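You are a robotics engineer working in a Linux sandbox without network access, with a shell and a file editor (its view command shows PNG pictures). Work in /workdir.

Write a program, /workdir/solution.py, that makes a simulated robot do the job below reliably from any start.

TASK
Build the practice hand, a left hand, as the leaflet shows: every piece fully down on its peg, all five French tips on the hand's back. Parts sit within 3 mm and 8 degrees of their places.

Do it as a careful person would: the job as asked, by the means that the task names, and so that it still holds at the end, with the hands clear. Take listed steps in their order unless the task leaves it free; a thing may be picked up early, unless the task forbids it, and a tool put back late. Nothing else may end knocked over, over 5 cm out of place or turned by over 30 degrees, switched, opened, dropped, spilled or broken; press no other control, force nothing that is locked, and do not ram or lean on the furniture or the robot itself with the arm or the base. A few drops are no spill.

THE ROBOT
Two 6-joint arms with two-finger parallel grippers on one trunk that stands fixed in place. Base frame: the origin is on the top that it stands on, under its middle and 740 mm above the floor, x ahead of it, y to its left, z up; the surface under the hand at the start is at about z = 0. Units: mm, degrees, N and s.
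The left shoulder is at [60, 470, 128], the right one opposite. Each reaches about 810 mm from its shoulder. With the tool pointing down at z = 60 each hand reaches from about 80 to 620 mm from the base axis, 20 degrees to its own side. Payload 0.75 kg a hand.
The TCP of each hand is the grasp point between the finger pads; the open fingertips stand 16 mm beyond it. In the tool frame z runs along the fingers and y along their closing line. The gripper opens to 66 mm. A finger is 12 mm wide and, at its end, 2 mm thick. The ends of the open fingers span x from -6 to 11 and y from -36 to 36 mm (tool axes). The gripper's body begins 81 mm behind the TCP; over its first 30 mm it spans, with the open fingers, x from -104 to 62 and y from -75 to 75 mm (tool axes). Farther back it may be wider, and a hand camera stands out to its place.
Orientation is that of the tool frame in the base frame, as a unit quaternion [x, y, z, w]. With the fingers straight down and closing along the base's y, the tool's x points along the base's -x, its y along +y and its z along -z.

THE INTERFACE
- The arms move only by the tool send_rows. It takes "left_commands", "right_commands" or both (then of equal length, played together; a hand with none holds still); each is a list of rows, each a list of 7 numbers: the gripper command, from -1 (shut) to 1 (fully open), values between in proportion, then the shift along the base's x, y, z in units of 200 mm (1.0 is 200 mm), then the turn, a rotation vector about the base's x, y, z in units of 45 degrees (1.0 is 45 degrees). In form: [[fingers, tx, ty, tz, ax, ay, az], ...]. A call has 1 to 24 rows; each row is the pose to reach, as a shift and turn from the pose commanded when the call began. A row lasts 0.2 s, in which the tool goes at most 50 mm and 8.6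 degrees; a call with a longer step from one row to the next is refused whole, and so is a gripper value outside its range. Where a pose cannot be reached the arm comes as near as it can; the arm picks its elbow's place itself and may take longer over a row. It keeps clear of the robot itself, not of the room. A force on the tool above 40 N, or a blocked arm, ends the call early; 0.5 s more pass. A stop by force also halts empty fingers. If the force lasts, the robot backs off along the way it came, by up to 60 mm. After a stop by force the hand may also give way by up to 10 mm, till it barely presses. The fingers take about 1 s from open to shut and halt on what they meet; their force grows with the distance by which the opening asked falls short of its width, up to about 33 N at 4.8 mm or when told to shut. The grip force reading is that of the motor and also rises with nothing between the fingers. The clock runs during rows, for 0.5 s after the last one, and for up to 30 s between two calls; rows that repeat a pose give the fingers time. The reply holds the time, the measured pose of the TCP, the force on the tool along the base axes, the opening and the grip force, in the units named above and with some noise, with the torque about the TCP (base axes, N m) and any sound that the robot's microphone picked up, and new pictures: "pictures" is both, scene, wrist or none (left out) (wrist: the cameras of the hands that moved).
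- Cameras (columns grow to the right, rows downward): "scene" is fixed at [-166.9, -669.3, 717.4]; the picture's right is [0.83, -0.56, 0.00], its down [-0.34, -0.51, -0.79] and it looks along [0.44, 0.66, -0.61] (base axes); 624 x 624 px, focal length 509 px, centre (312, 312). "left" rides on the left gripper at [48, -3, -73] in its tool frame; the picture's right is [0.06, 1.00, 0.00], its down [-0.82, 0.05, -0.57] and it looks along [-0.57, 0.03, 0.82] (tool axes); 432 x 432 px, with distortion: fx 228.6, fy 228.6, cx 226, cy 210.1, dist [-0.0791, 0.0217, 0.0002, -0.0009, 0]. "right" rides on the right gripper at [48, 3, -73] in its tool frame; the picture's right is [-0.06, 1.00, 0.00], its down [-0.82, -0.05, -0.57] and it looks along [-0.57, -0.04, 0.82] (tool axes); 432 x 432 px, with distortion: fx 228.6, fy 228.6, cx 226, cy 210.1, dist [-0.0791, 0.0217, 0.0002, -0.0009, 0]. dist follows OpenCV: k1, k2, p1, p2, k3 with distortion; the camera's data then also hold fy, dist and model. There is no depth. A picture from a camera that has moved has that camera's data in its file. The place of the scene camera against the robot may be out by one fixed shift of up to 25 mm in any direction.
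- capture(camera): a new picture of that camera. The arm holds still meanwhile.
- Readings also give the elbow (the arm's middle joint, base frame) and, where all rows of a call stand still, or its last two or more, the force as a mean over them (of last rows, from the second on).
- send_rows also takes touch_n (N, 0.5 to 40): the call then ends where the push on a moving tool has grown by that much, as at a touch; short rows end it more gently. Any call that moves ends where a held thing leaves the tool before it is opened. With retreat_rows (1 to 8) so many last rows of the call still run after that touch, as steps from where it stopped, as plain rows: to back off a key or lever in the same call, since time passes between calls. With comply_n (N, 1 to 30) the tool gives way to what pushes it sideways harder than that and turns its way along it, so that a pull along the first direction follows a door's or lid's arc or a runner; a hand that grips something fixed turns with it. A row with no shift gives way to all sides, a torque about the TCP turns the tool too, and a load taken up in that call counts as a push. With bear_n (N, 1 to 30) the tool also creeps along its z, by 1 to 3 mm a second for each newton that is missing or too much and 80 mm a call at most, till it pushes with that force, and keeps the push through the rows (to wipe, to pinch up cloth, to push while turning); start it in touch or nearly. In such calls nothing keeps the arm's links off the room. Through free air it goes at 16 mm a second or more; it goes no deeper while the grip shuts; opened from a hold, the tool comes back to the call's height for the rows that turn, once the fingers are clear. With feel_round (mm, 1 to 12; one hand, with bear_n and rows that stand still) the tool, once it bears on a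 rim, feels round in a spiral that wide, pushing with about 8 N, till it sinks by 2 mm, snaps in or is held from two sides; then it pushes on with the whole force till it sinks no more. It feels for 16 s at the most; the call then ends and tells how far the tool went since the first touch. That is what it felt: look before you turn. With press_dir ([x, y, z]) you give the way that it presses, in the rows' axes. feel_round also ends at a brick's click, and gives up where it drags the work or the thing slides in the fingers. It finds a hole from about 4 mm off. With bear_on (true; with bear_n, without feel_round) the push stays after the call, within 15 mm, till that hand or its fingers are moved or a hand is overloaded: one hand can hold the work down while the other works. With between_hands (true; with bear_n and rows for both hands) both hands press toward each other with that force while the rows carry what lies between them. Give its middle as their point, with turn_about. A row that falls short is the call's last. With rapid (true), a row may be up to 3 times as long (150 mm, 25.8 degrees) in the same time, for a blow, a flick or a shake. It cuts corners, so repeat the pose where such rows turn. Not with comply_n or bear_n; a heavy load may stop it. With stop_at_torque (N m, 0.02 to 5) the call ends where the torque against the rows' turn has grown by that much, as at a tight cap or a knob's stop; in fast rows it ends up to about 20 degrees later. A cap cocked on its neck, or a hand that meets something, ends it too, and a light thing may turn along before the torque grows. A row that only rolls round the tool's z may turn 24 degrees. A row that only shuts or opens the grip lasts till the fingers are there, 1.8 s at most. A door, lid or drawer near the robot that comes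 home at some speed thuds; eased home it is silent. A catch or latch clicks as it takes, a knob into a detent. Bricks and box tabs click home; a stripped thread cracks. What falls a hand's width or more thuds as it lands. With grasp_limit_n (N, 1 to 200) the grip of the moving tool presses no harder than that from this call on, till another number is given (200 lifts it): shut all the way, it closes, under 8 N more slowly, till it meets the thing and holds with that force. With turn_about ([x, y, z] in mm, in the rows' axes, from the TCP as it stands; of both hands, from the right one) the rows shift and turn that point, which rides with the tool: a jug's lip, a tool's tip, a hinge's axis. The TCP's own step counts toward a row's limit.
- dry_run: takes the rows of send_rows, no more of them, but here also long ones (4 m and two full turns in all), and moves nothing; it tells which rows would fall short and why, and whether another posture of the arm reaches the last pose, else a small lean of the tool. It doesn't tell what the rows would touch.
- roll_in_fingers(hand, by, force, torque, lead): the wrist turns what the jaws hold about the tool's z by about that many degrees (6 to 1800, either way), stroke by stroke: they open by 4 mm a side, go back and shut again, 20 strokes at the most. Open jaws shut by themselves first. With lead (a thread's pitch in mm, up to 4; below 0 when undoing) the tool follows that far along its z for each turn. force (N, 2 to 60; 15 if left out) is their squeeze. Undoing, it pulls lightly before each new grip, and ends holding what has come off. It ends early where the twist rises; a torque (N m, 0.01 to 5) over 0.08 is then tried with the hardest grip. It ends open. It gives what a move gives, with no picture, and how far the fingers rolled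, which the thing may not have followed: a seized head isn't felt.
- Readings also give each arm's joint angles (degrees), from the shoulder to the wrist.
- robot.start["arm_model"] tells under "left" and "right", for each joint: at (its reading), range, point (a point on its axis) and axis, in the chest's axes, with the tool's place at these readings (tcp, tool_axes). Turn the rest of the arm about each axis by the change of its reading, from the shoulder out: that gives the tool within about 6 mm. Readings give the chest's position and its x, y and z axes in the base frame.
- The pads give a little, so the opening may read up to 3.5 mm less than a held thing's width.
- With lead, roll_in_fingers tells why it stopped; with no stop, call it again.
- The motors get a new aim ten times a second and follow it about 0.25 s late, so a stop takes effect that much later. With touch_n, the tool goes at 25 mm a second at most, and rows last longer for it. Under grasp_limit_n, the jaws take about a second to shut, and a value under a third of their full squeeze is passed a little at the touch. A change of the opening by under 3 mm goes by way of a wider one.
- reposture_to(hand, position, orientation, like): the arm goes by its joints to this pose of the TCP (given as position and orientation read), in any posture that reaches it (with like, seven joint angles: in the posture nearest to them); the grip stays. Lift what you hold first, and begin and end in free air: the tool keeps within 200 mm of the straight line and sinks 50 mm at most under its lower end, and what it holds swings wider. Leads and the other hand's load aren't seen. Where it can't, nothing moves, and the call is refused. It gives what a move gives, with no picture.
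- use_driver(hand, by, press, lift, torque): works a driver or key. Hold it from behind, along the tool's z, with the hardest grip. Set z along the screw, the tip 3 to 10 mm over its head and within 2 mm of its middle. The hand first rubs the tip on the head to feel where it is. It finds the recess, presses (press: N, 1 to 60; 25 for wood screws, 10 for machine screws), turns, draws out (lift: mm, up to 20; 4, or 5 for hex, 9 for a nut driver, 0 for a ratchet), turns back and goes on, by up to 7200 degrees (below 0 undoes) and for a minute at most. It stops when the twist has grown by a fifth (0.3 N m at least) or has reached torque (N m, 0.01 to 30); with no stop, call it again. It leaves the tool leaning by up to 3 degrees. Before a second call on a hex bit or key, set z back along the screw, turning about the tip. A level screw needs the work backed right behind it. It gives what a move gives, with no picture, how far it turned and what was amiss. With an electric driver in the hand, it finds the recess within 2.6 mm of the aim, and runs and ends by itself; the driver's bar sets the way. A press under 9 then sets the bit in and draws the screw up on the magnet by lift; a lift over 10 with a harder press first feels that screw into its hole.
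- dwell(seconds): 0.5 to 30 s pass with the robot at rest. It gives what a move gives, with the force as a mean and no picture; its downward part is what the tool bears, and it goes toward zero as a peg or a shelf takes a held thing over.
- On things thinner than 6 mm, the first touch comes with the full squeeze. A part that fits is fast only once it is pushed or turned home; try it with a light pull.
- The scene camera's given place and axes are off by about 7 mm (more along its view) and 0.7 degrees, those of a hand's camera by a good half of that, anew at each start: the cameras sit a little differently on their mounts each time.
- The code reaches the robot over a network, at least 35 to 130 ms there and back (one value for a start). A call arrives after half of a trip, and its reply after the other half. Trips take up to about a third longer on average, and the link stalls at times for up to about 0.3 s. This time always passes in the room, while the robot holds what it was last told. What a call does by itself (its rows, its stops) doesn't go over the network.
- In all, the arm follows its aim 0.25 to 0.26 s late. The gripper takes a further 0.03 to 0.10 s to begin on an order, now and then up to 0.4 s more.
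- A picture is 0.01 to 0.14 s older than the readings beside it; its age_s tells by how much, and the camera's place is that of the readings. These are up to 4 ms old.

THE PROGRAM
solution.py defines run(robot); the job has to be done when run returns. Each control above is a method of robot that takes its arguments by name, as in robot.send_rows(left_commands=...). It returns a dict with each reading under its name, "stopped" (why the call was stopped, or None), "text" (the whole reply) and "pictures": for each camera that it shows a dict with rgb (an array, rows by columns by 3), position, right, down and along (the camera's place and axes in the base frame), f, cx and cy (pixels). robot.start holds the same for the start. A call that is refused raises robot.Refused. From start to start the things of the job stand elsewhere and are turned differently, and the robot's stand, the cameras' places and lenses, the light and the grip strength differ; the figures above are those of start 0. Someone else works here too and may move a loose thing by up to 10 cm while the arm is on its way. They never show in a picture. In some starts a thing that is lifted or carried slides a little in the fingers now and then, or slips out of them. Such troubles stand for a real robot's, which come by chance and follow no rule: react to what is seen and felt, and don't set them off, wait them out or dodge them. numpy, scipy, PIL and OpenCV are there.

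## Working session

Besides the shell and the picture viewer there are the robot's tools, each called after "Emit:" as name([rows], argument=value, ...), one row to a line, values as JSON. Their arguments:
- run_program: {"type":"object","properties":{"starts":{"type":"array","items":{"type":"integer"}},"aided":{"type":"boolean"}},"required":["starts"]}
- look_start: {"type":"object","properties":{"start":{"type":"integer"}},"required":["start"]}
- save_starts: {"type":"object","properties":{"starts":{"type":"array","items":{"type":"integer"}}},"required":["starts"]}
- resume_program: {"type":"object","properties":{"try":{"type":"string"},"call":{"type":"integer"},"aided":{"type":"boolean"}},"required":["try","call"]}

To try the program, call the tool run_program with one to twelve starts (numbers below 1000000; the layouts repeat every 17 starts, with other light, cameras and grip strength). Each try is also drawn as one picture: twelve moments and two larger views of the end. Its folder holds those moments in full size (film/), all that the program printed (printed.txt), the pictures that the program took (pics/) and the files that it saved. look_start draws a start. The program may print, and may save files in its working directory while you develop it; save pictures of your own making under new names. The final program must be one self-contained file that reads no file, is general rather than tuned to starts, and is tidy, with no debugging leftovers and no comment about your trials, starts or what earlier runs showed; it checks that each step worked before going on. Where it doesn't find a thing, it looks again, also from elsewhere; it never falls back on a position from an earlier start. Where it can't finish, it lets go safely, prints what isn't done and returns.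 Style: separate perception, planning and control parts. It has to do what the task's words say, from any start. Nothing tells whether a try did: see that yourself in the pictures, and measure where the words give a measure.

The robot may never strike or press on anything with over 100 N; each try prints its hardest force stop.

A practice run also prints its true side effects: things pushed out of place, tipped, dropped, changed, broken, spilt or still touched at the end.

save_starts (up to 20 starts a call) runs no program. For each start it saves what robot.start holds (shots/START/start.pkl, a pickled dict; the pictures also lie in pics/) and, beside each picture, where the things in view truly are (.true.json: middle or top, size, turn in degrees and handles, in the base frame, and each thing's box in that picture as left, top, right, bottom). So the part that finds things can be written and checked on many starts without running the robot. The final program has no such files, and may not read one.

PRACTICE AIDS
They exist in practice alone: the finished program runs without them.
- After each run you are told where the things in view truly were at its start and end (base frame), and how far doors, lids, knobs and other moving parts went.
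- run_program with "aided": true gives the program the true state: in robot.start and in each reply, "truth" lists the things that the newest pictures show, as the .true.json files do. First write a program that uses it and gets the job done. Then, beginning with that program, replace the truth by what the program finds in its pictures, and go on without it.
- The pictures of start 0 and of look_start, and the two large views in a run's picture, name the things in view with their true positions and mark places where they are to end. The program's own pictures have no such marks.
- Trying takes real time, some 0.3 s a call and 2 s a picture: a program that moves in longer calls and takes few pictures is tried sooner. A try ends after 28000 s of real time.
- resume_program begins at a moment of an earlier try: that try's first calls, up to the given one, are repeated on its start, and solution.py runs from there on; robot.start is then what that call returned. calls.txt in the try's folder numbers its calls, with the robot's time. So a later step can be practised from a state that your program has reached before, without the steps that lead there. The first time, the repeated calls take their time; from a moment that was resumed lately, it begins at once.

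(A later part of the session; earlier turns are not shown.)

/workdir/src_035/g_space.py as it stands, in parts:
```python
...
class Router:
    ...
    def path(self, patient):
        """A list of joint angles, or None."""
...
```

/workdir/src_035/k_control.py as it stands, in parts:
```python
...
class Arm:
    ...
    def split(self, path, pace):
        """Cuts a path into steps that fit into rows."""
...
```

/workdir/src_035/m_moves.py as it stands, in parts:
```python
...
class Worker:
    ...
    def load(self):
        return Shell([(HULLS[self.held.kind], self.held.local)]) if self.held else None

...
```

```bash
cd /workdir && cat dev/ends.py && python dev/ends.py '035*' 2 && ls runs/035_start228 && cat runs/035_start228/printed.txt && tail -3 runs/035_start228/calls.txt
```

```text
import sys,glob,cv2,os,json,numpy as np
# ends.py 'glob' [k] : the k-th last wrist pictures of each run, upright, tiled
rows=[]; ks=[int(k) for k in sys.argv[2:]] or [2]
for r in sorted(glob.glob('/workdir/runs/'+sys.argv[1])):
    fs=sorted((f for f in glob.glob(r+'/pics/*.png') if 'scene' not in f),key=lambda f:int(os.path.basename(f).split('_')[0]))
    for k in ks:
        f=fs[-k]; im=cv2.imread(f); j=json.load(open(f[:-3]+'json'))
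        ang=np.degrees(np.arctan2(j['right'][2],-j['down'][2]))
        c=(226,130)
        M=cv2.getRotationMatrix2D(c,ang,1.45); M[:,2]+=np.array([160,160])-c
        im=cv2.warpAffine(im,M,(320,320),flags=cv2.INTER_CUBIC)
        cv2.putText(im,r.split('start')[1],(4,18),0,.6,(0,255,255),2); rows.append(im)
while len(rows)%4: rows.append(np.zeros_like(rows[0]))
cv2.imwrite('/tmp/p.jpg',np.vstack([np.hstack(rows[i:i+4]) for i in range(0,len(rows),4)]),[1,92])
calls.txt
film
film.png
pics
printed.txt
solution.py
index fingertip: the left arm finds no way
index fingertip: a move was refused: the rows must be a list of 1 to 24 entries
The practice hand is built.
1052 1914.2 s send_rows
1053 1915.0 s send_rows
1054 1920.4 s send_rows
```

View /tmp/p.jpg

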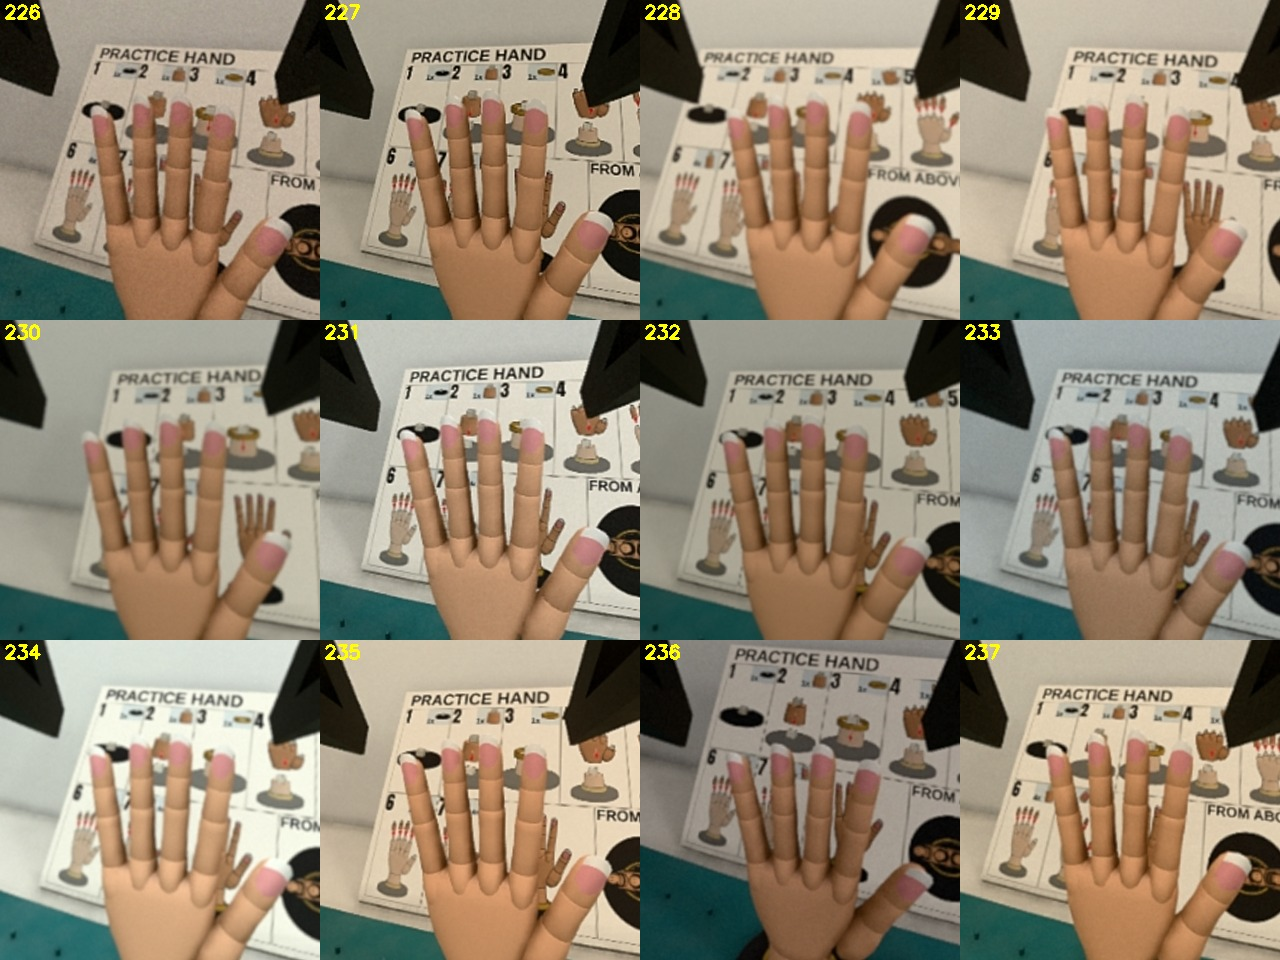

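```bash
cd /workdir && cat src/k_control.py
```

```text
# ========================================================================================= control


class Trouble(Exception):
    """A step did not work out."""


TROUBLES = (Trouble, ValueError, IndexError, cv2.error)


class Arm:
    """Turns paths of joint readings into rows, allowing for the joints' sag and friction."""
    FRICTION = np.array([0.28, 0.53, 0.45, 0.2, 0.17, 0.33]) * DEG
    SAG = np.array([0, 0.135, 0.2, 0.65, 0.45, 0]) * DEG

    def __init__(self, robot, world, hand):
        self.robot, self.world, self.hand, self.tool = robot, world, hand, world.tools[hand]
        self.lead, self.asked, self.reply = np.zeros(6), OPEN, robot.start
        self.aim = self.resting(self.joints)

    @property
    def joints(self):
        return self.tool.stance.joints

    @property
    def opening(self):
        return self.tool.stance.opening

    @property
    def fell_short(self):
        """Whether the robot kept the arm back in the last call, as it does near its own body."""
        return "out of reach" in self.reply["text"]

    def resting(self, joints):
        """The aim at which the joints rest without friction."""
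        return joints - self.SAG * (self.tool.torques(joints) + Tool.USUAL_TORQUE)

    def split(self, path, pace):
        """Cuts a path into steps that fit into rows."""
        steps, last = [], self.joints
        for joints in path:
            count = 1
            while True:
                pieces = np.linspace(last, joints, count + 1)
                poses = [tool_pose(self.hand, piece) for piece in pieces]
                gaps = np.array([gap_between(a, b) for a, b in zip(poses, poses[1:])])
                excess = (gaps / (pace, 6.3 * DEG)).max()
                if excess <= 1:
                    break
                count = max(count + 1, int(count * excess))
            steps, last = steps + list(pieces[1:]), joints
        return steps

    def play(self, steps, **options):
        """One call, with a row for each step."""
        last, before, aims = self.joints, self.joints, []
        for joints in steps:
            self.lead, last = np.clip(self.lead + (joints - last) / (0.04 * DEG), -1, 1), joints
            aims.append(self.resting(joints) + self.FRICTION * self.lead)
        reply = self.send(aims, **options)
        excess = self.aim - self.resting(self.joints)
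        sliding = (self.joints - before) * self.lead > 0.15 * DEG
        expected = np.where(sliding, self.FRICTION * self.lead, np.clip(excess, -self.FRICTION, self.FRICTION))
        gain = 1.0 if reply["stopped"] or abs(last - before).max() > 3 * DEG else 0.7
        self.aim = self.aim - gain * (excess - expected)
        return reply

    def send(self, aims, **options):
        """One call, with a row for each aim of the joints."""
        start, rows = tool_pose(self.hand, self.aim), []
        far, angle = gap_between(start, tool_pose(self.hand, aims[0]))
        lead_in = np.linspace(self.aim, aims[0], int(max(far / 45, angle / (8 * DEG))) + 2)[1:-1]
        for pose in (tool_pose(self.hand, aim) for aim in (*lead_in, *aims)):
            swing = Rotation.from_matrix(pose[:3, :3] @ start[:3, :3].T).as_rotvec() / (45 * DEG)
            rows.append([2 * self.asked / OPEN - 1, *(pose[:3, 3] - start[:3, 3]) / 200, *swing])
        try:
            self.reply = self.robot.send_rows(**{self.hand + "_commands": np.array(rows, float).tolist()}, **options)
        except self.robot.Refused as refusal:
            self.aim = self.resting(self.joints)
            raise Trouble(f"a move was refused: {refusal}") from refusal
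        for hand in HANDS:
            joints, coarse = joints_for(hand, read_pose(self.reply, hand)), read_joints(self.reply, hand)
            joints = joints if np.allclose(joints, coarse, atol=DEG) else coarse
            self.world.note(hand, joints, self.reply[hand + "_gripper_width"])
        self.aim = self.resting(self.joints) if self.fell_short else aims[-1]
        return self.reply

    def follow(self, path, pace=34.0, **options):
        """Goes along a path and comes to rest. Returns why it was stopped, if it was."""
        steps = self.split(path, pace)
        steps.append(steps[-1])
        while steps:
            poses = [tool_pose(self.hand, joints) for joints in [self.joints] + steps]
            turned = np.cumsum([gap_between(a, b)[1] for a, b in zip(poses, poses[1:])])
            count = min(22, int(np.sum(turned < 150 * DEG)))
            reply, steps = self.play(steps[:count], **options), steps[count:]
            if reply["stopped"]:
                return reply["stopped"]
        return None

    def glide(self, *poses, pace=15.0, **options):
        """Moves the tool along straight lines."""
        path = []
        for start, end in zip((self.tool.pose, *poses), poses):
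            far, angle = gap_between(start, end)
            count = int(max(far / pace, angle / (5 * DEG))) + 1
            path += [self.tool.readings_for(blend(start, end, n / count), nearby=True) for n in range(1, count + 1)]
        if np.isnan(path).any():
            raise Trouble("a pose is out of reach")
        return self.follow(path, **options)

    def fingers(self, opening, **options):
        self.asked = float(np.clip(opening, 0, OPEN))
        return self.send([self.aim] * 2, **options)

    def look(self):
        """A view from the hand's camera, taken together with the readings."""
        return self.world.view(self.hand, self.send([self.aim], pictures="wrist")["pictures"][self.hand])


class Approach:
    """Brings a frame that rides with the tool down the z axis of a goal.

    The joints stick and slip, so the last part of the way is made by three of them alone, in small steps.
    rider gives the frame in the tool's axes and goal gives a pose in the room, both as now believed.
    """
    TRIOS = ([0, 2, 4], [0, 1, 2], [0, 1, 4], [2, 3, 4])
    PLAY = np.array([0.45, 0.85, 0.48, 0.32, 0.27, 0.53]) * DEG

    def __init__(self, arm, rider, goal):
        self.arm, self.tool, self.rider, self.goal, self.ceiling = arm, arm.tool, rider, goal, np.inf
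        levers = self.levers(self.end())
        efforts = [np.linalg.norm(np.linalg.pinv(levers[:, trio])) for trio in self.TRIOS]
        self.trio = self.TRIOS[np.argmin(np.multiply(efforts, (1, 2, 2, 2)))]

    def end(self):
        joints = self.tool.readings_for(self.goal() @ inverse(self.rider()), nearby=True)
        if np.isnan(joints).any():
            raise Trouble("a pose is out of reach")
        return joints

    def offset(self):
        """The rider's twist from the goal, in the goal's axes."""
        return twist_of(inverse(self.goal()) @ self.tool.pose @ self.rider())

    def levers(self, joints):
        """How each joint shifts the rider, in the goal's axes."""
        frames = joint_frames(self.arm.hand, self.tool.bent(joints))
        twists = joint_twists(self.arm.hand, frames)
        return self.goal()[:3, :3].T @ (twists[:3] + np.cross(twists[3:].T, (frames[-1] @ self.rider())[:3, 3]).T)

    def stepped(self, joints, step):
        def place(angles):
            return (inverse(self.goal()) @ self.tool.pose_at(angles) @ self.rider())[:3, 3]
        wanted, joints = place(joints) + step, joints.copy()
        for _ in range(3):
            joints[self.trio] += np.linalg.solve(self.levers(joints)[:, self.trio], wanted - place(joints))
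        return joints

    def keep_clear(self, space, opening, heights):
        """Has the three joints take over at the first of these heights that leaves the arm room, or at the last."""
        self.ceiling = next((height for height in heights if space.room(self.entry(height), opening) > 1), heights[-1])

    def entry(self, height):
        """The joint angles at a height from which the three joints lead down to the goal, or straight above those."""
        joints = self.stepped(self.end(), (0, 0, min(height, self.ceiling)))
        if height > self.ceiling:
            rise = shift(*(height - self.ceiling) * self.goal()[:3, 2])
            return self.tool.readings_for(rise @ self.tool.pose_at(joints))
        return joints

    def askew(self):
        """The angle by which the rider would miss the goal, coming from here."""
        x, y, z = self.offset()[:3]
        arrival = self.tool.pose_at(self.stepped(self.arm.joints, (-x, -y, -min(z, self.ceiling))))
        return gap_between(arrival, self.tool.pose_at(self.end()))[1]

    def inch(self, step, force):
        """Shifts the rider by a step, of which the part sideways comes first. Says whether it met something."""
        arm, before, aim = self.arm, self.arm.joints, self.arm.aim
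        count = int(np.linalg.norm(step) / 4) + 1
        path = np.array([self.stepped(before, np.multiply(step, (1, 1, n / count))) for n in range(1, count + 1)])
        changes = path - before
        if abs(np.diff(changes, axis=0, prepend=0)).max() > 4 * DEG or not 10 * DEG < path[-1, 4] < 125 * DEG:
            raise Trouble("the arm is too cramped for fine work")
        back = changes[-1] * arm.lead < 0
        slight = back & (abs(changes[-1]) * np.linalg.norm(self.levers(before) * [[1], [1], [0.2]], axis=0) < 0.3)
        lead0 = arm.lead.copy()  #dbg
        arm.lead = np.where(back & ~slight, np.sign(changes[-1]), arm.lead)
        jump = self.PLAY * arm.lead * (back & ~slight)
        stopped = arm.send(list(aim + jump + changes * ~slight), touch_n=force)["stopped"]
        if arm.fell_short:
            raise Trouble(f"the {arm.hand} arm fell short")
        if stopped:
            arm.aim = aim + jump + arm.joints - before
        log("INCH", arm.hand, int(bool(stopped)), *np.r_[before / DEG, lead0, changes[-1] * ~slight / DEG, jump / DEG, (arm.joints - before) / DEG].round(3), level=3)  #dbg
        return bool(stopped)

    def close_in(self, height, tolerance, slack=1.5):
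        """Comes down to a height, give or take the slack, and centred within the tolerance."""
        if self.offset()[2] > self.ceiling + 7:
            log("      sink to", self.ceiling, level=2)  #dbg
            self.arm.follow([self.entry(self.ceiling)], pace=10, touch_n=20)
        touches = 0
        for n in range(14):
            x, y, z = self.offset()[:3] - (0, 0, height)
            log(f"      {x:.2f} {y:.2f} {z:.1f}", level=2)  #dbg
            if touches > 2 or np.hypot(x, y) < tolerance * max(1, n / 6) and -slack < z < slack:
                break
            share = 0 if -slack < z < 0 else 0.6 if np.hypot(x, y) < 2 * tolerance else 0.4
            touches += self.inch((-0.7 * x, -0.7 * y, -share * z), 17)

    def press(self, force):
        """Goes on to a little beyond the goal, till it meets something."""
        x, y, z = self.offset()[:3]
        self.inch((-0.6 * x, -0.6 * y, -z - 2.5), force)
```

```bash
cd /workdir && ls src && wc -l src/* && grep -n -i -v "send_rows$" runs/035_start228/calls.txt | head -30; ls runs/035_start228/pics | tail -150 | tr '\n' ' ' | cut -c1-2500
```

```text
a_geometry.py
b_models.py
c_tracing.py
d_belief.py
e_world.py
f_finding.py
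g_space.py
h_looks.py
i_grasps.py
k_control.py
m_moves.py
n_scout.py
p_job.py
   146 src/a_geometry.py
   176 src/b_models.py
   183 src/c_tracing.py
   209 src/d_belief.py
   121 src/e_world.py
   370 src/f_finding.py
   217 src/g_space.py
    59 src/h_looks.py
   307 src/i_grasps.py
   218 src/k_control.py
   340 src/m_moves.py
   126 src/n_scout.py
   283 src/p_job.py
  2755 total
3:3 6.0 s capture
768_left.json 768_left.png 771_left.json 771_left.png 774_left.json 774_left.png 777_left.json 777_left.png 782_left.json 782_left.png 784_left.json 784_left.png 788_left.json 788_left.png 789_right.json 789_right.png 793_left.json 793_left.png 794_right.json 794_right.png 798_left.json 798_left.png 799_right.json 799_right.png 802_left.json 802_left.png 803_right.json 803_right.png 805_left.json 805_left.png 806_right.json 806_right.png 808_left.json 808_left.png 809_right.json 809_right.png 813_right.json 813_right.png 816_right.json 816_right.png 818_right.json 818_right.png 821_right.json 821_right.png 826_right.json 826_right.png 828_right.json 828_right.png 832_right.json 832_right.png 833_left.json 833_left.png 838_right.json 838_right.png 839_left.json 839_left.png 843_right.json 843_right.png 844_left.json 844_left.png 847_right.json 847_right.png 848_left.json 848_left.png 850_right.json 850_right.png 851_left.json 851_left.png 856_right.json 856_right.png 858_left.json 858_left.png 860_right.json 860_right.png 861_left.json 861_left.png 864_left.json 864_left.png 868_left.json 868_left.png 871_left.json 871_left.png 875_left.json 875_left.png 880_left.json 880_left.png 882_left.json 882_left.png 884_left.json 884_left.png 893_left.json 893_left.png 896_left.json 896_left.png 902_right.json 902_right.png 906_right.json 906_right.png 912_right.json 912_right.png 914_right.json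 914_right.png 918_right.json 918_right.png 919_left.json 919_left.png 924_right.json 924_right.png 925_left.json 925_left.png 927_right.json 927_right.png 928_left.json 928_left.png 935_right.json 935_right.png 936_left.json 936_left.png 938_right.json 938_right.png 939_left.json 939_left.png 941_right.json 941_right.png 942_left.json 942_left.png 947_left.json 947_left.png 951_left.json 951_left.png 954_left.json 954_left.png 958_left.json 958_left.png 963_left.json 963_left.png 965_left.json 965_left.png 970_left.json 970_left.png 979_left.json 979_left.png 982_left.json 982_left.png 991_left.json 991_left.png 994_left.json 994_left.png 997_left.json 997_left.png 
```

```bash
cd /workdir && cat src/m_moves.py
```

```text
# =============================================================================== control: handling

SQUARE = 4 * DEG


class Lost(Trouble):
    """A piece is not where it was believed to be."""


class Shaken(Trouble):
    """The pieces on the stand are not as they were believed to be."""


class Worker:
    """One arm that finds its way round the room and handles pieces."""

    def __init__(self, robot, world, hand):
        self.world, self.hand, self.tool, self.arm = world, hand, world.tools[hand], Arm(robot, world, hand)
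        self.home = joints_for(hand, shift(270, -420 * SIDE[hand], 290) @ facing(0, 0))

    @property
    def held(self):
        return next((thing for thing in self.world.things if thing.parent is self.tool), None)

    def grips(self):
        return self.held is not None and self.arm.opening > 2.5

    def load(self):
        return Shell([(HULLS[self.held.kind], self.held.local)]) if self.held else None

    def expect(self, stopped):
        if stopped:
            raise Trouble(f"the {self.hand} arm was stopped: {stopped}")

    def travel(self, joints, opening=None, space=None, patient=False):
        """Goes there, and sets the jaws, if there is a free way."""
        arm, space, load = self.arm, space or Space(self.world, self.hand), self.load()
        opening = arm.asked if opening is None else opening
        early = opening <= arm.asked or space.room(arm.joints, opening) > 8
        if abs(joints - arm.joints).max() > 2.5 * DEG:
            widest = max(arm.opening, opening * early)
            path = Router(space, arm.joints, joints, widest, load).path(patient)
            if path is None:
                return False
            arm.asked = opening if early else arm.asked
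            self.expect(arm.follow(space.paced(arm.joints, path, widest, load)))
            if abs(joints - arm.joints).max() > 4 * DEG:
                log("    short", ((joints - arm.joints) / DEG).round(), (joints / DEG).round(), arm.reply["text"][:300])  #dbg
                self.make_room()
                raise Trouble(f"the {self.hand} arm fell short")
        if arm.asked != opening:
            arm.fingers(opening)
        return True

    def make_room(self):
        """Shifts the tool a little, the way that is most open."""
        space, load, pose = Space(self.world, self.hand), self.load(), self.tool.pose

        def room(step):
            postures = [self.tool.readings_for(shift(*share * step) @ pose) for share in (0.5, 1)]
            return sum(space.room(joints, self.arm.opening, load) for joints in postures)
        steps = [25 * unit(way) for way in box((-1, 0, 1), (-1, 0, 1), (0, 1))]
        self.arm.glide(shift(*max(steps, key=room)) @ pose)

    def go(self, joints, opening=None):
        if not in_range(joints) or not self.travel(joints, opening, patient=True):
            log("    no way", (self.arm.joints / DEG).round(), (joints / DEG).round(), [round(Space(self.world, self.hand).room(q, self.arm.asked, self.load())) for q in (self.arm.joints, joints)])  #dbg
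            raise Trouble(f"the {self.hand} arm finds no way")

    def park(self):
        self.go(self.home)

    def face(self, target, distance, wish, lowest=0.0, room=15.0):
        """Goes to where the camera sees a point, if it can."""
        space = Space(self.world, self.hand)
        postures = list(itertools.islice(viewpoints(self.world, space, target, distance, wish, lowest, room), 3))
        attempts = [(joints, False) for joints in postures] + [(joints, True) for joints in postures[:1]]
        return any(self.travel(joints, OPEN, space, patient) for joints, patient in attempts)

    def line_up(self, approach, height):
        """Turns the tool till the approach will end square to its goal."""
        space = Space(self.world, self.hand, parked=True)
        for _ in range(2):
            log(f"    askew {approach.askew() / DEG:.1f}", tw(approach.offset()), level=2)  #dbg
            if approach.askew() > 12 * DEG:
                self.go(approach.entry(height))
            elif approach.askew() > 1.8 * DEG:
                self.expect(self.arm.follow([approach.entry(height)], pace=12))
        if space.room(approach.end(), self.arm.opening) < -1.5:
            raise Trouble(f"the {self.held.kind} sits badly in the jaws")

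    def views(self, helper=None):
        """New views from this hand and from the helper's."""
        views = [worker.arm.look() for worker in (self, helper) if worker]
        self.world.forget_views()
        if self.held and not self.grips():
            raise Lost(f"the {self.held.kind} has slipped out of the jaws")
        return views

    def observe(self, stages, helper=None):
        """Looks and corrects the belief. Returns the views."""
        views = self.views(helper)
        self.world.check(views, stages)
        keep(views)  #dbg
        self.last = views  #dbg
        return views

    def grip(self, piece, transfer):
        """Brings the jaws round a piece and shuts them."""
        grasp, grip = transfer.grasp, shift(*PAD) @ turn(0, np.pi)
        planned = transfer.start.pose @ grasp.pose @ grip
        spot = carry(grasp.pose, PAD)
        approach = Approach(self.arm, lambda: grip, lambda: make_pose(planned[:3, :3], carry(piece.pose, spot)))
        approach.keep_clear(Space(self.world, self.hand, [piece]), transfer.openings[0], (BACK, 24, 13))
        self.go(approach.entry(BACK), transfer.openings[0])
        piece.loosen(spread(1, 0, 0, 1))
        last = (-0.5, 1, 1) if grasp.width < 13 else (0, 1, 1.5)
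        for stages, (height, tolerance, slack) in ((MEDIUM, (12, 2, 4)), (FINE, last)):
            views = self.observe(stages)
            log(f"      seen {agreement(views, piece):.2f} peg {agreement(views, piece, 100):.2f}", level=2)  #dbg
            if agreement(views, piece) < 0.35:
                raise Lost(f"the {piece.kind} is no longer there")
            approach.close_in(height, tolerance, slack)
        log("    grasp", tw(approach.offset()))  #dbg
        if np.linalg.norm(approach.offset()[:3]) > 3:
            raise Trouble(f"the jaws did not get round the {piece.kind}")
        self.arm.fingers(0)
        log(f"    width {self.arm.opening} of {grasp.width:.1f}")  #dbg
        if not max(-7, 2.5 - grasp.width) < self.arm.opening - grasp.width < 4:
            raise Lost(f"the jaws did not close on the {piece.kind}")
        piece.put(self.tool, inverse(self.tool.pose) @ piece.pose, spread(1, 1, 2, 4), shift(*spot))
        self.observe(FINE)

    def lift(self, transfer):
        """Raises the gripped piece. If it then swings down in the jaws, it is put back."""
        piece, station, gripped = self.held, transfer.start, self.held.local
        aside = shift(*(piece.pose - station.pose)[:2, 3])
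        grip = inverse(aside @ station.pose) @ self.tool.pose
        way = [aside @ pose @ grip for pose in (station.pose, *station.way)]
        self.expect(self.arm.glide(*way[1:], pace=15 if len(way) == 2 else 5))
        self.check_hold()
        log("    hold", tw(twist_of(inverse(shift(*PAD)) @ piece.local @ transfer.grasp.pose @ shift(*PAD))))  #dbg
        if not (stands(station.pose) or stands(piece.pose)) and gap_between(gripped, piece.local)[1] > 10 * DEG:
            self.arm.glide(*way[-2::-1], pace=6, touch_n=15)
            self.arm.fingers(transfer.openings[0])
            piece.put(None, station.pose, spread(3, 0.5, 1, 5))
            raise Trouble(f"the {piece.kind} hangs too heavily on this grasp")

    def check_hold(self, helper=None):
        """Measures anew how the piece sits in the jaws."""
        views = self.views(helper)
        score = refit_held(self.world, views, self.held)
        keep(views)  #dbg
        if score < 0.3:
            raise Lost(f"the {self.held.kind} is not seen in the jaws")

    def lift_off(self, station):
        """Raises the held piece if it is at or just over a station."""
        x, y, z = (inverse(station.way[-1]) @ self.held.pose)[:3, 3]
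        if station.seat and np.hypot(x, y) < 20 and z < 0:
            with contextlib.suppress(Trouble):
                self.arm.glide(shift(*-z * station.pose[:3, 2]) @ self.tool.pose, pace=6)

    def back_off(self):
        """Draws the jaws straight back, unless that would bring the arm up against something."""
        space, back = Space(self.world, self.hand), self.tool.pose @ shift(z=-BACK)
        here = space.room(self.arm.joints, self.arm.opening)
        if space.room(self.tool.readings_for(back), self.arm.opening) > min(here, 0) - 3:
            self.expect(self.arm.glide(back))

    def put_down(self, transfer, sure=True):
        """Sets the held piece on a free spot. Unless sure of the hold, it goes by feel."""
        piece, station = self.held, transfer.end
        level = inverse(station.pose) @ shift(*carry(station.pose, MIDDLES[piece.kind]))
        approach = Approach(self.arm, lambda: piece.local @ level, lambda: station.pose @ level)
        approach.keep_clear(Space(self.world, self.hand), self.arm.opening, (25, 15, 8))
        self.go(approach.entry(25))
        if sure:
            self.check_hold()
            self.line_up(approach, 25)
        approach.close_in(3, 2.5)
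        approach.press(4)
        log("    down", tw(approach.offset()))  #dbg
        pose = shift(*approach.offset()[:2]) @ station.pose
        self.arm.fingers(transfer.openings[1])
        piece.put(None, pose, spread(2, 0.3, 0.5, 4))
        self.back_off()

    def shove(self, transfer):
        """Pushes a piece along the floor with shut jaws."""
        start, end = (station.pose @ transfer.grasp.pose for station in (transfer.start, transfer.end))
        self.go(self.tool.readings_for(start @ shift(z=-BACK)), 0)
        if not self.arm.glide(start, pace=6, touch_n=17):
            self.arm.glide(end, pace=6, touch_n=17)
            self.arm.glide(blend(self.tool.pose, start, 0.15))
        self.back_off()


class Fitting:
    """Pushes a held piece down on its peg, while the other arm's camera watches from the side."""
    AIMS = [(0, 0)] * 4 + [(0.9, 0), (-0.9, 0), (0, 0.9), (0, -0.9)]

    def __init__(self, worker, other, seat, transfer):
        self.world, self.worker, self.other, self.seat, self.transfer = worker.world, worker, other, seat, transfer
        self.piece, self.aim, self.helper, self.ways = worker.held, (0, 0), None, []
        self.place = seat.place @ turn(2, np.pi * (gap_between(seat.pose, transfer.end.pose)[1] > 90 * DEG))
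        self.approach = Approach(worker.arm, lambda: self.piece.local, self.goal)

    def goal(self):
        """On the peg, and as little twisted against the stand as the peg's play allows."""
        pose = self.seat.parent.pose @ self.place
        return pose @ shift(*self.aim) @ turn(2, -np.clip(self.seat.twist(pose), -2 * DEG, 2 * DEG))

    def place_on_seat(self):
        return (inverse(self.seat.pose) @ self.piece.pose)[:3, 3]

    def look(self, doubt, rattle):
        """Looks from both sides, allowing for so much movement of the piece and of those on the stand."""
        self.piece.loosen(doubt)
        self.world.rattle(rattle)
        views = self.worker.observe(MEDIUM if rattle > 0.2 else FINE, self.helper)
        log("      seen", *[f"{agreement([view], self.piece):.2f}" for view in views], level=2)  #dbg
        log("    seen ", tw(twist_of(inverse(self.seat.parent.pose @ self.place) @ self.piece.pose)), f"{agreement(views, self.seat.parent):.2f}", level=2)  #dbg
        return views

    def look_at_peg(self, doubt, rattle):
        """The same, while the piece hovers. Makes sure of the one below it, and tells how well the piece was seen."""
        views = self.look(doubt, rattle)
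        for stages in (MEDIUM, COARSE):
            if agreement(views, self.seat.parent) < 0.35:
                self.world.stand.loosen(spread(2, 0, 0, 3))
                self.world.rattle(1.0)
                self.world.check(views, stages)
                log("    refit", f"{agreement(views, self.seat.parent):.2f}")  #dbg
        if agreement(views, self.seat.parent) < 0.2:
            raise Shaken(f"the {self.seat.below.name} is not seen in its place")
        return agreement(views, self.piece)

    def post_helper(self):
        """Brings the other camera to where it sees the peg across this one's line of sight, and not as before."""
        world, mouth = self.world, carry(self.seat.pose, (0, 0, self.seat.depth + 4))
        across = unit(np.cross(mouth - world.cameras[self.worker.hand].pose[:3, 3], (0, 0, 1)))
        step = mouth - self.piece.pose[:3, 3]
        clear = unhidden(world, mouth, [self.piece, self.seat.parent], 70 * DEG, self.worker.hand, step)

        def wish(way):
            return clear(way) + 4 * max(0, 0.6 - abs(way @ across)) + 4 * sameness(way, self.ways)
        if any(self.other.face(mouth, distance, wish, 60, 25) for distance in (190, 240, 300)):
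            self.helper = self.other
            self.ways.append(unit(mouth - world.cameras[self.other.hand].pose[:3, 3]))
            log("    helper", self.ways[-1].round(2), f"{self.ways[-1] @ across:.2f}", level=2)  #dbg

    def arrive(self):
        worker, seat, approach, high = self.worker, self.seat, self.approach, self.seat.depth + 27
        approach.keep_clear(Space(self.world, worker.hand), worker.arm.opening, (high, high - 8, high - 15))
        if seat.rise > high + 1:
            worker.go(worker.tool.readings_for(self.transfer.end.way[-1] @ inverse(self.piece.local)))
            worker.check_hold()
            worker.expect(worker.arm.glide(worker.tool.pose_at(approach.entry(high)), touch_n=20))
        else:
            worker.go(approach.entry(high))
        self.post_helper()
        self.world.rattle(0.3)
        worker.check_hold(self.helper)
        worker.line_up(approach, high)
        approach.close_in(seat.depth + 12, 1.5, 4)
        if self.look_at_peg(spread(0.3, 0.3, 1, 1), 0.15) < 0.45:
            worker.check_hold(self.helper)

    def try_on(self):
        """Centres the piece over the peg and presses. Tells whether it went well on."""
        approach, depth = self.approach, self.seat.depth
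        if approach.askew() > 2.2 * DEG:
            approach.close_in(depth + 10, 3, 4)
            self.worker.line_up(approach, depth + 12)
        approach.close_in(depth + 4, 1.0, 2.5)
        self.look_at_peg(spread(0.2, 0.2, 0.5, 0.5), 0.15)
        approach.close_in(depth + 2.5, 0.7, 2)
        log("    gate ", tw(approach.offset()), bool(self.helper))  #dbg
        for force in (6, 8, 12, 16):
            approach.press(force)
            x, y, z = approach.offset()[:3]
            log("    felt ", tw(approach.offset()), bool(approach.arm.reply["stopped"]))  #dbg
            if z < 1.2 or abs(z - depth) < 1.3 and (force > 6 or np.hypot(x, y) > 1):
                break
        self.look(spread(0.5, 1.5, 2, 2), 0.6)
        x, y, z = self.place_on_seat()
        if z < 0.5 * depth or z < 2 and np.hypot(x, y) < 1.3:
            return True
        approach.inch((0, 0, depth + 6 - z), 30)
        self.world.rattle(0.4)
        return False

    def set_right(self):
        """Turns the piece square on its peg and presses it down."""
        piece, twist = self.piece, self.seat.twist(self.piece.pose)
        log(f"    turn {twist / DEG:.1f}")  #dbg
        if abs(twist) > SQUARE / 2:
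            self.worker.expect(self.worker.arm.glide(piece.pose @ turn(2, -twist) @ inverse(piece.local)))
        self.approach.press(16)

    def release(self):
        """Lets go. A piece that then does not sit square and fully down is gripped again and set right."""
        worker, piece, seat = self.worker, self.piece, self.seat
        for again in (True, True, False):
            worker.arm.fingers(self.transfer.openings[1])
            before = twist_of(inverse(seat.parent.pose @ self.place) @ piece.pose)
            piece.put(seat.parent, self.place, spread(0.5 if seat.depth else 1.5, 2, 1.2, 3))
            self.world.belief.mean[piece.slot] = before * (0.5, 0.5, 0.5, 0, 0, 0.5)
            self.look(np.zeros(6), 0.4)
            if self.place_on_seat()[2] < -2.5:
                piece.put(seat.parent, self.place, FINGER_PLAY)
            log("    left ", tw(twist_of(inverse(self.place) @ piece.local)), f"{agreement(worker.last, piece):.2f} {seat.twist(piece.pose) / DEG:.1f}")  #dbg
            x, y, z = self.place_on_seat()
            if z < 1.5 and np.hypot(x, y) < 2 and abs(seat.twist(piece.pose)) < SQUARE or not again:
                break
            worker.arm.fingers(0)
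            piece.put(worker.tool, inverse(worker.tool.pose) @ piece.pose, spread(0.5, 0.5, 1, 2))
            self.set_right()
        worker.back_off()
        if agreement(self.look(spread(0.2, 0.5, 0.5, 1), 0.3), piece) < 0.3:
            raise Shaken(f"the {piece.kind} is not seen in its place")

    def carry_out(self):
        self.arrive()
        for n, self.aim in enumerate(self.AIMS):
            if n % 3 == 2:
                self.post_helper()
            if self.try_on():
                return self.release()
        raise Trouble(f"the {self.piece.kind} does not go on")

    def straighten(self):
        """For a piece that was gripped where it sits. Those below it turn along as far as their pegs make them."""
        self.post_helper()
        self.look(np.zeros(6), 0.4)
        self.set_right()
        self.release()
```

```bash
cd /workdir && sed -n 855,1054p runs/035_start228/calls.txt | awk '{printf "%s:%s ", $1,$2} END{print ""}'; cat dev/pick.py; ls runs/035_start228/pics/*.png | sed 's/.*\///' | sort -n | tail -50 | tr '\n' ' '
```

```text
855:1535.8 856:1536.5 857:1537.3 858:1547.1 859:1548.0 860:1548.8 861:1549.6 862:1550.3 863:1551.1 864:1552.4 865:1553.1 866:1553.9 867:1555.1 868:1555.8 869:1557.3 870:1558.5 871:1559.5 872:1560.4 873:1561.2 874:1562.0 875:1564.6 876:1565.4 877:1566.2 878:1567.9 879:1568.7 880:1569.5 881:1575.0 882:1576.0 883:1581.1 884:1581.8 885:1587.1 886:1592.1 887:1592.9 888:1593.6 889:1602.4 890:1604.4 891:1605.1 892:1606.8 893:1607.8 894:1608.6 895:1609.3 896:1610.6 897:1611.5 898:1612.3 899:1613.5 900:1614.2 901:1615.4 902:1616.2 903:1617.2 904:1624.7 905:1629.7 906:1632.2 907:1633.0 908:1635.2 909:1636.4 910:1637.4 911:1638.1 912:1639.4 913:1640.8 914:1642.1 915:1644.2 916:1645.0 917:1650.3 918:1654.5 919:1655.2 920:1661.9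 921:1663.1 922:1669.3 923:1670.1 924:1671.4 925:1675.5 926:1681.0 927:1681.7 928:1687.0 929:1691.1 930:1691.9 931:1699.0 932:1701.3 933:1702.1 934:1703.6 935:1704.6 936:1705.3 937:1706.6 938:1707.4 939:1708.1 940:1708.9 941:1710.2 942:1711.0 943:1712.3 944:1713.0 945:1720.7 946:1721.5 947:1724.7 948:1725.7 949:1726.4 950:1727.2 951:1728.3 952:1729.7 953:1731.0 954:1733.6 955:1734.4 956:1739.9 957:1742.4 958:1743.2 959:1751.6 960:1753.7 961:1760.2 962:1761.4 963:1762.1 964:1763.5 965:1764.4 966:1765.2 967:1765.9 968:1767.0 969:1768.0 970:1768.7 971:1769.5 972:1770.2 973:1771.6 974:1772.4 975:1773.6 976:1774.4 977:1781.7 978:1787.0 979:1788.1 980:1788.9 981:1789.7 982:1797.4 983:1798.2 984:1799.0 985:1799.7 986:1800.8 987:1801.8 988:1802.5 989:1803.3 990:1804.1 991:1805.2 992:1807.0 993:1808.0 994:1809.0 995:1809.7 996:1810.5 997:1812.6 998:1813.4 999:1814.2 1000:1816.0 1001:1816.7 1002:1817.5 1003:1823.3 1004:1824.5 1005:1829.7 1006:1832.7 1007:1833.5 1008:1836.4 1009:1837.1 1010:1841.0 1011:1844.8 1012:1845.6 1013:1848.5 1014:1849.3 1015:1853.1 1016:1853.8 1017:1855.5 1018:1856.7 1019:1857.4 1020:1858.8 1021:1859.6 1022:1860.3 1023:1861.1 1024:1861.9 1025:1862.6 1026:1863.4 1027:1864.2 1028:1865.5 1029:1866.3 1030:1871.7 1031:1873.2 1032:1873.9 1033:1874.7 1034:1876.2 1035:1877.2 1036:1878.5 1037:1879.3 1038:1880.1 1039:1881.8 1040:1882.6 1041:1883.4 1042:1889.0 1043:1889.9 1044:1895.3 1045:1898.3 1046:1899.1 1047:1902.0 1048:1902.8 1049:1906.7 1050:1910.5 1051:1911.2 1052:1914.2 1053:1915.0 1054:1920.4 
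import sys,cv2,numpy as np
# pick.py run n1 n2 ... [-s scale] [-c cols] : stacks overlays into /tmp/p.jpg
a=sys.argv[1:]; s=1.0; c=1
if '-s' in a: i=a.index('-s'); s=float(a[i+1]); del a[i:i+2]
if '-c' in a: i=a.index('-c'); c=int(a[i+1]); del a[i:i+2]
ims=[]
for n in a[1:]:
    im=cv2.imread(f'/workdir/runs/{a[0]}/v{int(n):03d}.jpg'); im=cv2.resize(im,None,fx=s,fy=s,interpolation=cv2.INTER_AREA); cv2.putText(im,n,(5,22),0,.8,(0,255,255),2); ims.append(im)
h=max(i.shape[0] for i in ims); w=max(i.shape[1] for i in ims)
ims=[cv2.copyMakeBorder(i,0,h-i.shape[0],0,w-i.shape[1],0) for i in ims]
while len(ims)%c: ims.append(np.zeros_like(ims[0]))
cv2.imwrite('/tmp/p.jpg',np.vstack([np.hstack(ims[i:i+c]) for i in range(0,len(ims),c)]))
951_left.png 954_left.png 958_left.png 963_left.png 965_left.png 970_left.png 979_left.png 982_left.png 991_left.png 994_left.png 997_left.png 1000_left.png 1006_left.png 1008_left.png 1010_left.png 1019_left.png 1022_left.png 1028_right.png 1032_right.png 1039_right.png 1041_right.png 1045_right.png 1046_left.png 1049_right.png 1050_left.png 1054_right.png 1055_left.png 1060_right.png 1061_left.png 1063_right.png 1064_left.png 1066_right.png 1067_left.png 1072_left.png 1074_left.png 1077_right.png 1079_right.png 1082_right.png 1085_right.png 1095_right.png 1098_right.png 1099_left.png 1103_right.png 1104_left.png 1106_right.png 1107_left.png 1112_left.png 1114_left.png 1117_right.png 1119_right.png 
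```

```bash
cd /workdir && for r in runs/035_*; do echo $r $(wc -l < $r/calls.txt) $(ls $r/pics/*.png | sed 's/.*\///' | sort -n | tail -1); done; cat src/p_job.py; cat runs/035_start228/pics/979_left.json
```

```text
runs/035_start226 1007 1070_right.png
runs/035_start227 906 969_right.png
runs/035_start228 1054 1119_right.png
runs/035_start229 1025 1089_right.png
runs/035_start230 1059 1125_right.png
runs/035_start231 939 1001_right.png
runs/035_start232 911 975_right.png
runs/035_start233 938 1000_right.png
runs/035_start234 995 1056_right.png
runs/035_start235 1113 1177_right.png
runs/035_start236 869 929_right.png
runs/035_start237 947 1009_right.png
# ========================================================================================= the job


class Seat:
    """The place of a piece on the one below it, which is given by its seat."""

    def __init__(self, name, kind, below, place, depth, rise=38.0):
        self.name, self.kind, self.below, self.place, self.depth, self.rise = name, kind, below, place, depth, rise
        self.piece, self.tries, self.sweeps, self.turns = None, 0, 0, 0

    @property
    def parent(self):
        return self.below.piece

    @property
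    def pose(self):
        return (self.parent or self.below).pose @ self.place

    @property
    def ideal(self):
        """The pose that it would have if no peg had any play."""
        return self.below.ideal @ self.place if self.below else self.piece.pose

    def twist(self, pose):
        """The angle about the peg from the ideal pose, or from that turned round."""
        return wrap(yaw_of(inverse(self.ideal) @ pose), np.pi)

    def misturn(self):
        return abs(self.twist(self.piece.pose))

    def fill(self, piece):
        self.piece = piece
        if piece and gap_between(self.place, piece.local)[1] > 90 * DEG:
            piece.turn_round()

    def fault(self):
        """What is wrong here, if anything."""
        if self.piece is None:
            return "is not on"
        far, angle = gap_between(self.place, self.piece.local)
        return "does not sit right" if far > 3 or max(angle, self.misturn()) > 8 * DEG else None


def leaflet_seats(stand):
    """The seats in the leaflet's order."""
    base, fingers = Seat("base", "stand", None, None, 0), ("little", "ring", "middle", "index")
    base.piece = stand
    wrist = Seat("wrist piece", "wrist piece", base, shift(z=18), 18, 45)
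    cuff = Seat("cuff", "cuff", base, shift(z=17.8), 0, 85)
    palm = Seat("palm", "palm", wrist, shift(z=44), 18, 45)
    thumb = Seat("thumb joint", "thumb joint", palm, THUMB_ROOT, 12)
    longs = [Seat(f"{name} finger's long joint", "long joint", palm, place, 11)
             for name, place in zip(fingers, KNUCKLES)]
    shorts = [Seat(f"{name} finger's short joint", "short joint", below, shift(z=36), 11)
              for name, below in zip(fingers, longs)]
    tips = [Seat(f"{name} fingertip", "fingertip", below, shift(z=21), 11) for name, below in zip(fingers, shorts)]
    return [wrist, cuff, palm, thumb, *longs, *shorts, Seat("thumb tip", "thumb tip", thumb, shift(z=28), 12), *tips]


class Job:
    """Decides what to do next, and deals with what goes wrong."""
    TRIES_A_SEAT, SWEEPS_A_SEAT, TURNS_A_SEAT, SECONDS = 24, 3, 2, 7000

    def __init__(self, robot):
        self.world = World(robot.start)
        self.workers = {hand: Worker(robot, self.world, hand) for hand in HANDS}
        self.scout = Scout(robot, self.world, self.workers)
        self.seats, self.astray, self.transfer, self.shaken = [], [], None, False

    def empty_seats(self):
        return [seat for seat in self.seats if seat.piece is None]

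    def fresh_look(self, piece):
        """What stands in a loose piece's place, seen from close by; or None."""
        place, found = piece.middle, self.scout.inspect(piece)
        if found is None and len(self.world.loose()) < len(self.empty_seats()):
            self.astray.append(place)
        return found

    def find(self, seat):
        """A loose piece for this seat, freshly looked at; or None, after a step of the search for one."""
        loose, kind = self.world.loose(), seat.kind
        pieces = [piece for piece in loose if piece.kind == kind]
        spare = [piece for piece in loose if sum(other.kind == piece.kind for other in loose) >
                 sum(empty.kind == piece.kind for empty in self.empty_seats())]
        doubtful = [piece for piece in spare if not piece.inspected]
        if self.astray:
            self.scout.search(self.astray.pop())
        elif pieces:
            handiest = min(pieces, key=lambda piece: (piece.failures // 2, not piece.under_way, not stands(piece.pose)))
            found = self.fresh_look(handiest)
            return found if found and found.kind == kind else None
        elif doubtful:
            self.fresh_look(min(doubtful, key=lambda piece: stands(piece.pose)))
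        else:
            seat.sweeps += 1
            self.astray += self.scout.search_everywhere()
        return None

    def move(self, piece, transfer, seat=None):
        """Carries out a transfer. If that fails, the hand is freed again."""
        log("MOVE", seat and seat.name, piece.kind, piece.middle.round(), stands(piece.pose), transfer.hand, f"{transfer.cost:.1f}", "seat" if transfer.end.seat else stands(transfer.end.pose))  #dbg
        worker, piece.under_way, self.transfer = self.scout.alone(transfer.hand), seat is not None, transfer
        other, station = self.workers[OTHER[worker.hand]], transfer.start
        try:
            worker.grip(piece, transfer)
            if not station.seat:
                worker.lift(transfer)
            station = transfer.end
            if transfer.start.seat:
                Fitting(worker, other, seat, transfer).straighten()
            elif transfer.end.seat:
                Fitting(worker, other, seat, transfer).carry_out()
            else:
                worker.put_down(transfer)
        except TROUBLES as trouble:
            bug(trouble)  #dbg
            print(f"{seat.name if seat else piece.kind}: {trouble}")
            log("    TROUBLE", trouble, worker.tool.pose[:3, 3].round())  #dbg
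            piece.failures += 1
            self.world.setbacks[transfer.hand].append(station.pose @ transfer.grasp.pose)
            at_seat = station.seat and np.linalg.norm((piece.pose - station.pose)[:3, 3]) < 50
            self.shaken = isinstance(trouble, Shaken) or at_seat and not worker.grips()
            self.free_hand(piece, isinstance(trouble, Lost))
        finally:
            if seat:
                seat.fill(piece if piece.parent is seat.parent and piece in self.world.things else None)

    def free_hand(self, piece, lost):
        """Puts down what the hand still grips, draws it back and notes where to look for a lost piece."""
        transfer, worker = self.transfer, self.workers[self.transfer.hand]
        worker.arm.fingers(worker.arm.asked)
        if worker.grips():
            worker.lift_off(transfer.end)
            with contextlib.suppress(Trouble):
                self.scout.alone(worker.hand)
            refuge = None if lost else Planner(self.world, piece).refuge(worker.hand, transfer.grasp.slipped(piece))
            for way, sure in ((refuge, True), (refuge, False), (transfer.undone(), False)):
                if way and worker.grips():
                    with contextlib.suppress(Trouble):
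                        worker.put_down(way, sure)
        if lost or worker.held:
            self.astray.append(piece.middle)
            self.world.remove(piece)
        if worker.arm.asked == 0 or Space(self.world, worker.hand).room(worker.arm.joints, worker.arm.opening) < 15:
            worker.arm.fingers(max(worker.arm.asked, transfer.openings[0]))
            with contextlib.suppress(Trouble):
                worker.back_off()

    def free_hands(self):
        for worker in self.workers.values():
            if worker.held:
                self.free_hand(worker.held, False)

    def set_aside(self, piece):
        """Moves a loose piece to a free spot, if it can."""
        piece = self.fresh_look(piece)
        transfer = piece and Planner(self.world, piece).aside(self.empty_seats())
        if transfer:
            self.move(piece, transfer)

    def shove(self, piece):
        """Pushes a piece toward the open table, if it can."""
        transfer = Planner(self.world, piece).shove()
        if transfer:
            log("SHOVE", piece.kind, piece.middle.round(), transfer.hand, (transfer.end.pose - piece.pose)[:2, 3].round(), f"{transfer.cost:.1f}")  #dbg
            self.scout.alone(transfer.hand).shove(transfer)
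            piece.put(None, blend(piece.pose, transfer.end.pose, 0.7), spread(5, 0, 0, 10))

    def hemmed_in(self):
        """A loose piece that the growing hand would put out of reach; or None."""
        for piece in self.world.loose():
            seats = self.empty_seats()
            last = max([0] + [n for n, seat in enumerate(seats) if seat.kind == piece.kind])
            if last and piece.failures < 3 and np.linalg.norm((piece.pose - self.world.stand.pose)[:2, 3]) < 200:
                if not Planner(self.world, piece, seats[:last]).can_take() and Planner(self.world, piece).can_take():
                    return piece
        return None

    def advance(self, seat):
        """Brings a piece onto the seat, or a step nearer to it."""
        piece = self.hemmed_in()
        if piece:
            piece.failures += 1
            return self.set_aside(piece)
        piece = self.find(seat)
        transfer = piece and Planner(self.world, piece).to_seat(seat)
        if transfer:
            self.move(piece, transfer, seat)
        elif piece:
            log("NOPLAN", piece.kind, piece.middle.round())  #dbg
            piece.failures += 2
            others = [other for other in self.world.loose() if other is not piece]
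            gaps = [np.linalg.norm(other.middle - piece.middle) for other in others]
            if min(gaps, default=np.inf) < 110 and piece.failures < 5:
                self.set_aside(others[np.argmin(gaps)])
            else:
                self.shove(piece)
        return None

    def straighten(self, seat):
        """Turns a tip square where it sits, if it can."""
        seat.turns += 1
        transfer = Planner(self.world, seat.piece).in_place(seat)
        log("STRAIGHTEN", seat.name, f"{seat.twist(seat.piece.pose) / DEG:.1f}", bool(transfer))  #dbg
        if transfer:
            self.move(seat.piece, transfer, seat)

    def review(self):
        """Looks over the hand, and brings the seats in line with what is seen on them."""
        world, views = self.world, self.scout.look_at_hand(self.world.stand)
        world.stand.loosen(spread(3, 0, 0, 4) * self.shaken)
        world.rattle(0.6)
        world.check(views, COARSE if self.shaken else MEDIUM)
        self.shaken = False
        for seat in self.empty_seats():
            if seat.parent and seat.tries:
                seat.piece = sits_on(world, views, seat)
        world.check(views, FINE)
        filled = [seat for seat in self.seats if seat.piece]
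        keep(views)  #dbg
        log("REVIEW", len(views), *[f"{agreement(views, seat.piece):.2f}" for seat in filled])  #dbg
        log("TWIST", *[f"{seat.twist(seat.piece.pose) / DEG:.0f}" for seat in filled])  #dbg
        for seat in reversed(filled) if len(views) > 1 else ():
            if agreement(views, seat.piece) < 0.25 and not any(thing.parent is seat.piece for thing in world.things):
                self.astray.append(seat.piece.middle)
                world.remove(seat.piece)
                seat.piece = None

    def next_seat(self):
        """The first empty seat that is not given up; or None."""
        return next((seat for seat in self.empty_seats()
                     if seat.parent and seat.tries < self.TRIES_A_SEAT and seat.sweeps < self.SWEEPS_A_SEAT), None)

    def twisted_seat(self):
        """The seat of the tip that the play of its finger's pegs has left most twisted, if that matters; or None."""
        tips = [seat for seat in self.seats
                if seat.piece and seat.kind.endswith("tip") and seat.turns < self.TURNS_A_SEAT]
        return max((seat for seat in tips if seat.misturn() > SQUARE), key=Seat.misturn, default=None)

    def build(self):
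        self.scout.survey()
        self.seats = leaflet_seats(self.world.stand)
        while max(worker.arm.reply["clock"] for worker in self.workers.values()) < self.SECONDS:
            seat = self.next_seat() or self.twisted_seat()
            if seat is None:
                break
            seat.tries += 1
            try:
                self.free_hands()
                if seat.piece:
                    self.straighten(seat)
                else:
                    self.advance(seat)
                if self.shaken or not self.next_seat():
                    self.review()
            except TROUBLES as trouble:
                bug(trouble)  #dbg
                print(f"{seat.name}: {trouble}")
                log("    TROUBLE2", trouble)  #dbg
                self.world.forget_views()

    def finish(self):
        """Leaves both hands open and clear, and says what is not done."""
        with contextlib.suppress(*TROUBLES):
            self.free_hands()
        for worker in self.workers.values():
            with contextlib.suppress(*TROUBLES):
                worker.go(worker.home, OPEN)
        faults = [f"the {seat.name} {seat.fault()}" for seat in self.seats if seat.fault()]
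        if faults or not self.seats:
            print("Not done: " + ("; ".join(faults) or "the whole hand"))
        else:
            print("The practice hand is built.")


def run(robot):
    job = Job(robot)
    try:
        job.build()
    except TROUBLES as trouble:
        print(f"Giving up: {trouble}")
    job.finish()
{"position": [173.8, 120.5, 162.3], "right": [-0.7218, 0.692, -0.0138], "down": [0.2947, 0.3253, 0.8985], "along": [0.6262, 0.6445, -0.4387], "f": 228.6, "cx": 226.0, "cy": 210.1, "fy": 228.6, "dist": [-0.0791, 0.0217, 0.0002, -0.0009, 0], "model": "radial", "age_s": 0.093}
```

```bash
cd /workdir && python - <<'E'
import cv2,glob,os,json,numpy as np
r='runs/035_start228/pics/'
fs=[f for f in sorted(glob.glob(r+'*.png'),key=lambda f:int(os.path.basename(f).split('_')[0])) if 1000<=int(os.path.basename(f).split('_')[0])<=1055 or 963<=int(os.path.basename(f).split('_')[0])<=997]
ims=[]
for f in fs:
    j=json.load(open(f[:-3]+'json')); print(os.path.basename(f),j['position'],np.round(j['along'],2))
    im=cv2.resize(cv2.imread(f),(260,260),interpolation=cv2.INTER_AREA); cv2.putText(im,os.path.basename(f)[:-4],(3,14),0,.5,(0,255,255),1); ims.append(im)
while len(ims)%6: ims.append(np.zeros_like(ims[0]))
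cv2.imwrite('/tmp/p.jpg',np.vstack([np.hstack(ims[i:i+6]) for i in range(0,len(ims),6)]))
E
```

```text
963_left.png [9.1, 202.2, 102.9] [ 0.06  0.02 -1.  ]
965_left.png [8.5, 201.4, 126.5] [ 0.05  0.03 -1.  ]
970_left.png [197.8, 119.3, 40.4] [0.58 0.8  0.14]
979_left.png [173.8, 120.5, 162.3] [ 0.63  0.64 -0.44]
982_left.png [309.5, 287.7, 164.0] [-0.4  -0.83 -0.38]
991_left.png [146.7, 189.5, 160.3] [ 0.89  0.08 -0.45]
994_left.png [360.2, 231.4, 163.7] [-0.84 -0.39 -0.38]
997_left.png [239.2, 211.8, 150.7] [ 0.24 -0.35 -0.91]
1000_left.png [236.6, 218.1, 126.6] [ 0.27 -0.37 -0.89]
1006_left.png [234.3, 222.2, 110.0] [ 0.29 -0.4  -0.87]
1008_left.png [234.6, 222.4, 134.3] [ 0.29 -0.39 -0.87]
1010_left.png [157.6, 64.1, 136.3] [-0.03 -0.46 -0.89]
1019_left.png [137.1, 143.8, 164.9] [ 0.22 -0.88 -0.42]
1022_left.png [106.5, -61.9, 163.7] [ 0.38  0.82 -0.43]
1028_right.png [153.0, -3.4, 144.5] [ 0.08  0.45 -0.89]
1032_right.png [151.2, -4.5, 126.2] [ 0.08  0.46 -0.89]
1039_right.png [152.7, -6.4, 112.8] [ 0.08  0.47 -0.88]
1041_right.png [153.3, -5.2, 136.2] [ 0.08  0.46 -0.88]
1045_right.png [269.6, -104.9, 347.1] [ 0.05  0.6  -0.8 ]
1046_left.png [394.2, 153.0, 295.8] [-0.44 -0.87  0.24]
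1049_right.png [271.4, -102.9, 333.5] [ 0.04  0.59 -0.81]
1050_left.png [394.2, 152.0, 296.2] [-0.44 -0.87  0.24]
1054_right.png [273.8, -101.9, 324.8] [ 0.01  0.59 -0.81]
1055_left.png [394.3, 151.8, 296.2] [-0.44 -0.87  0.24]
```

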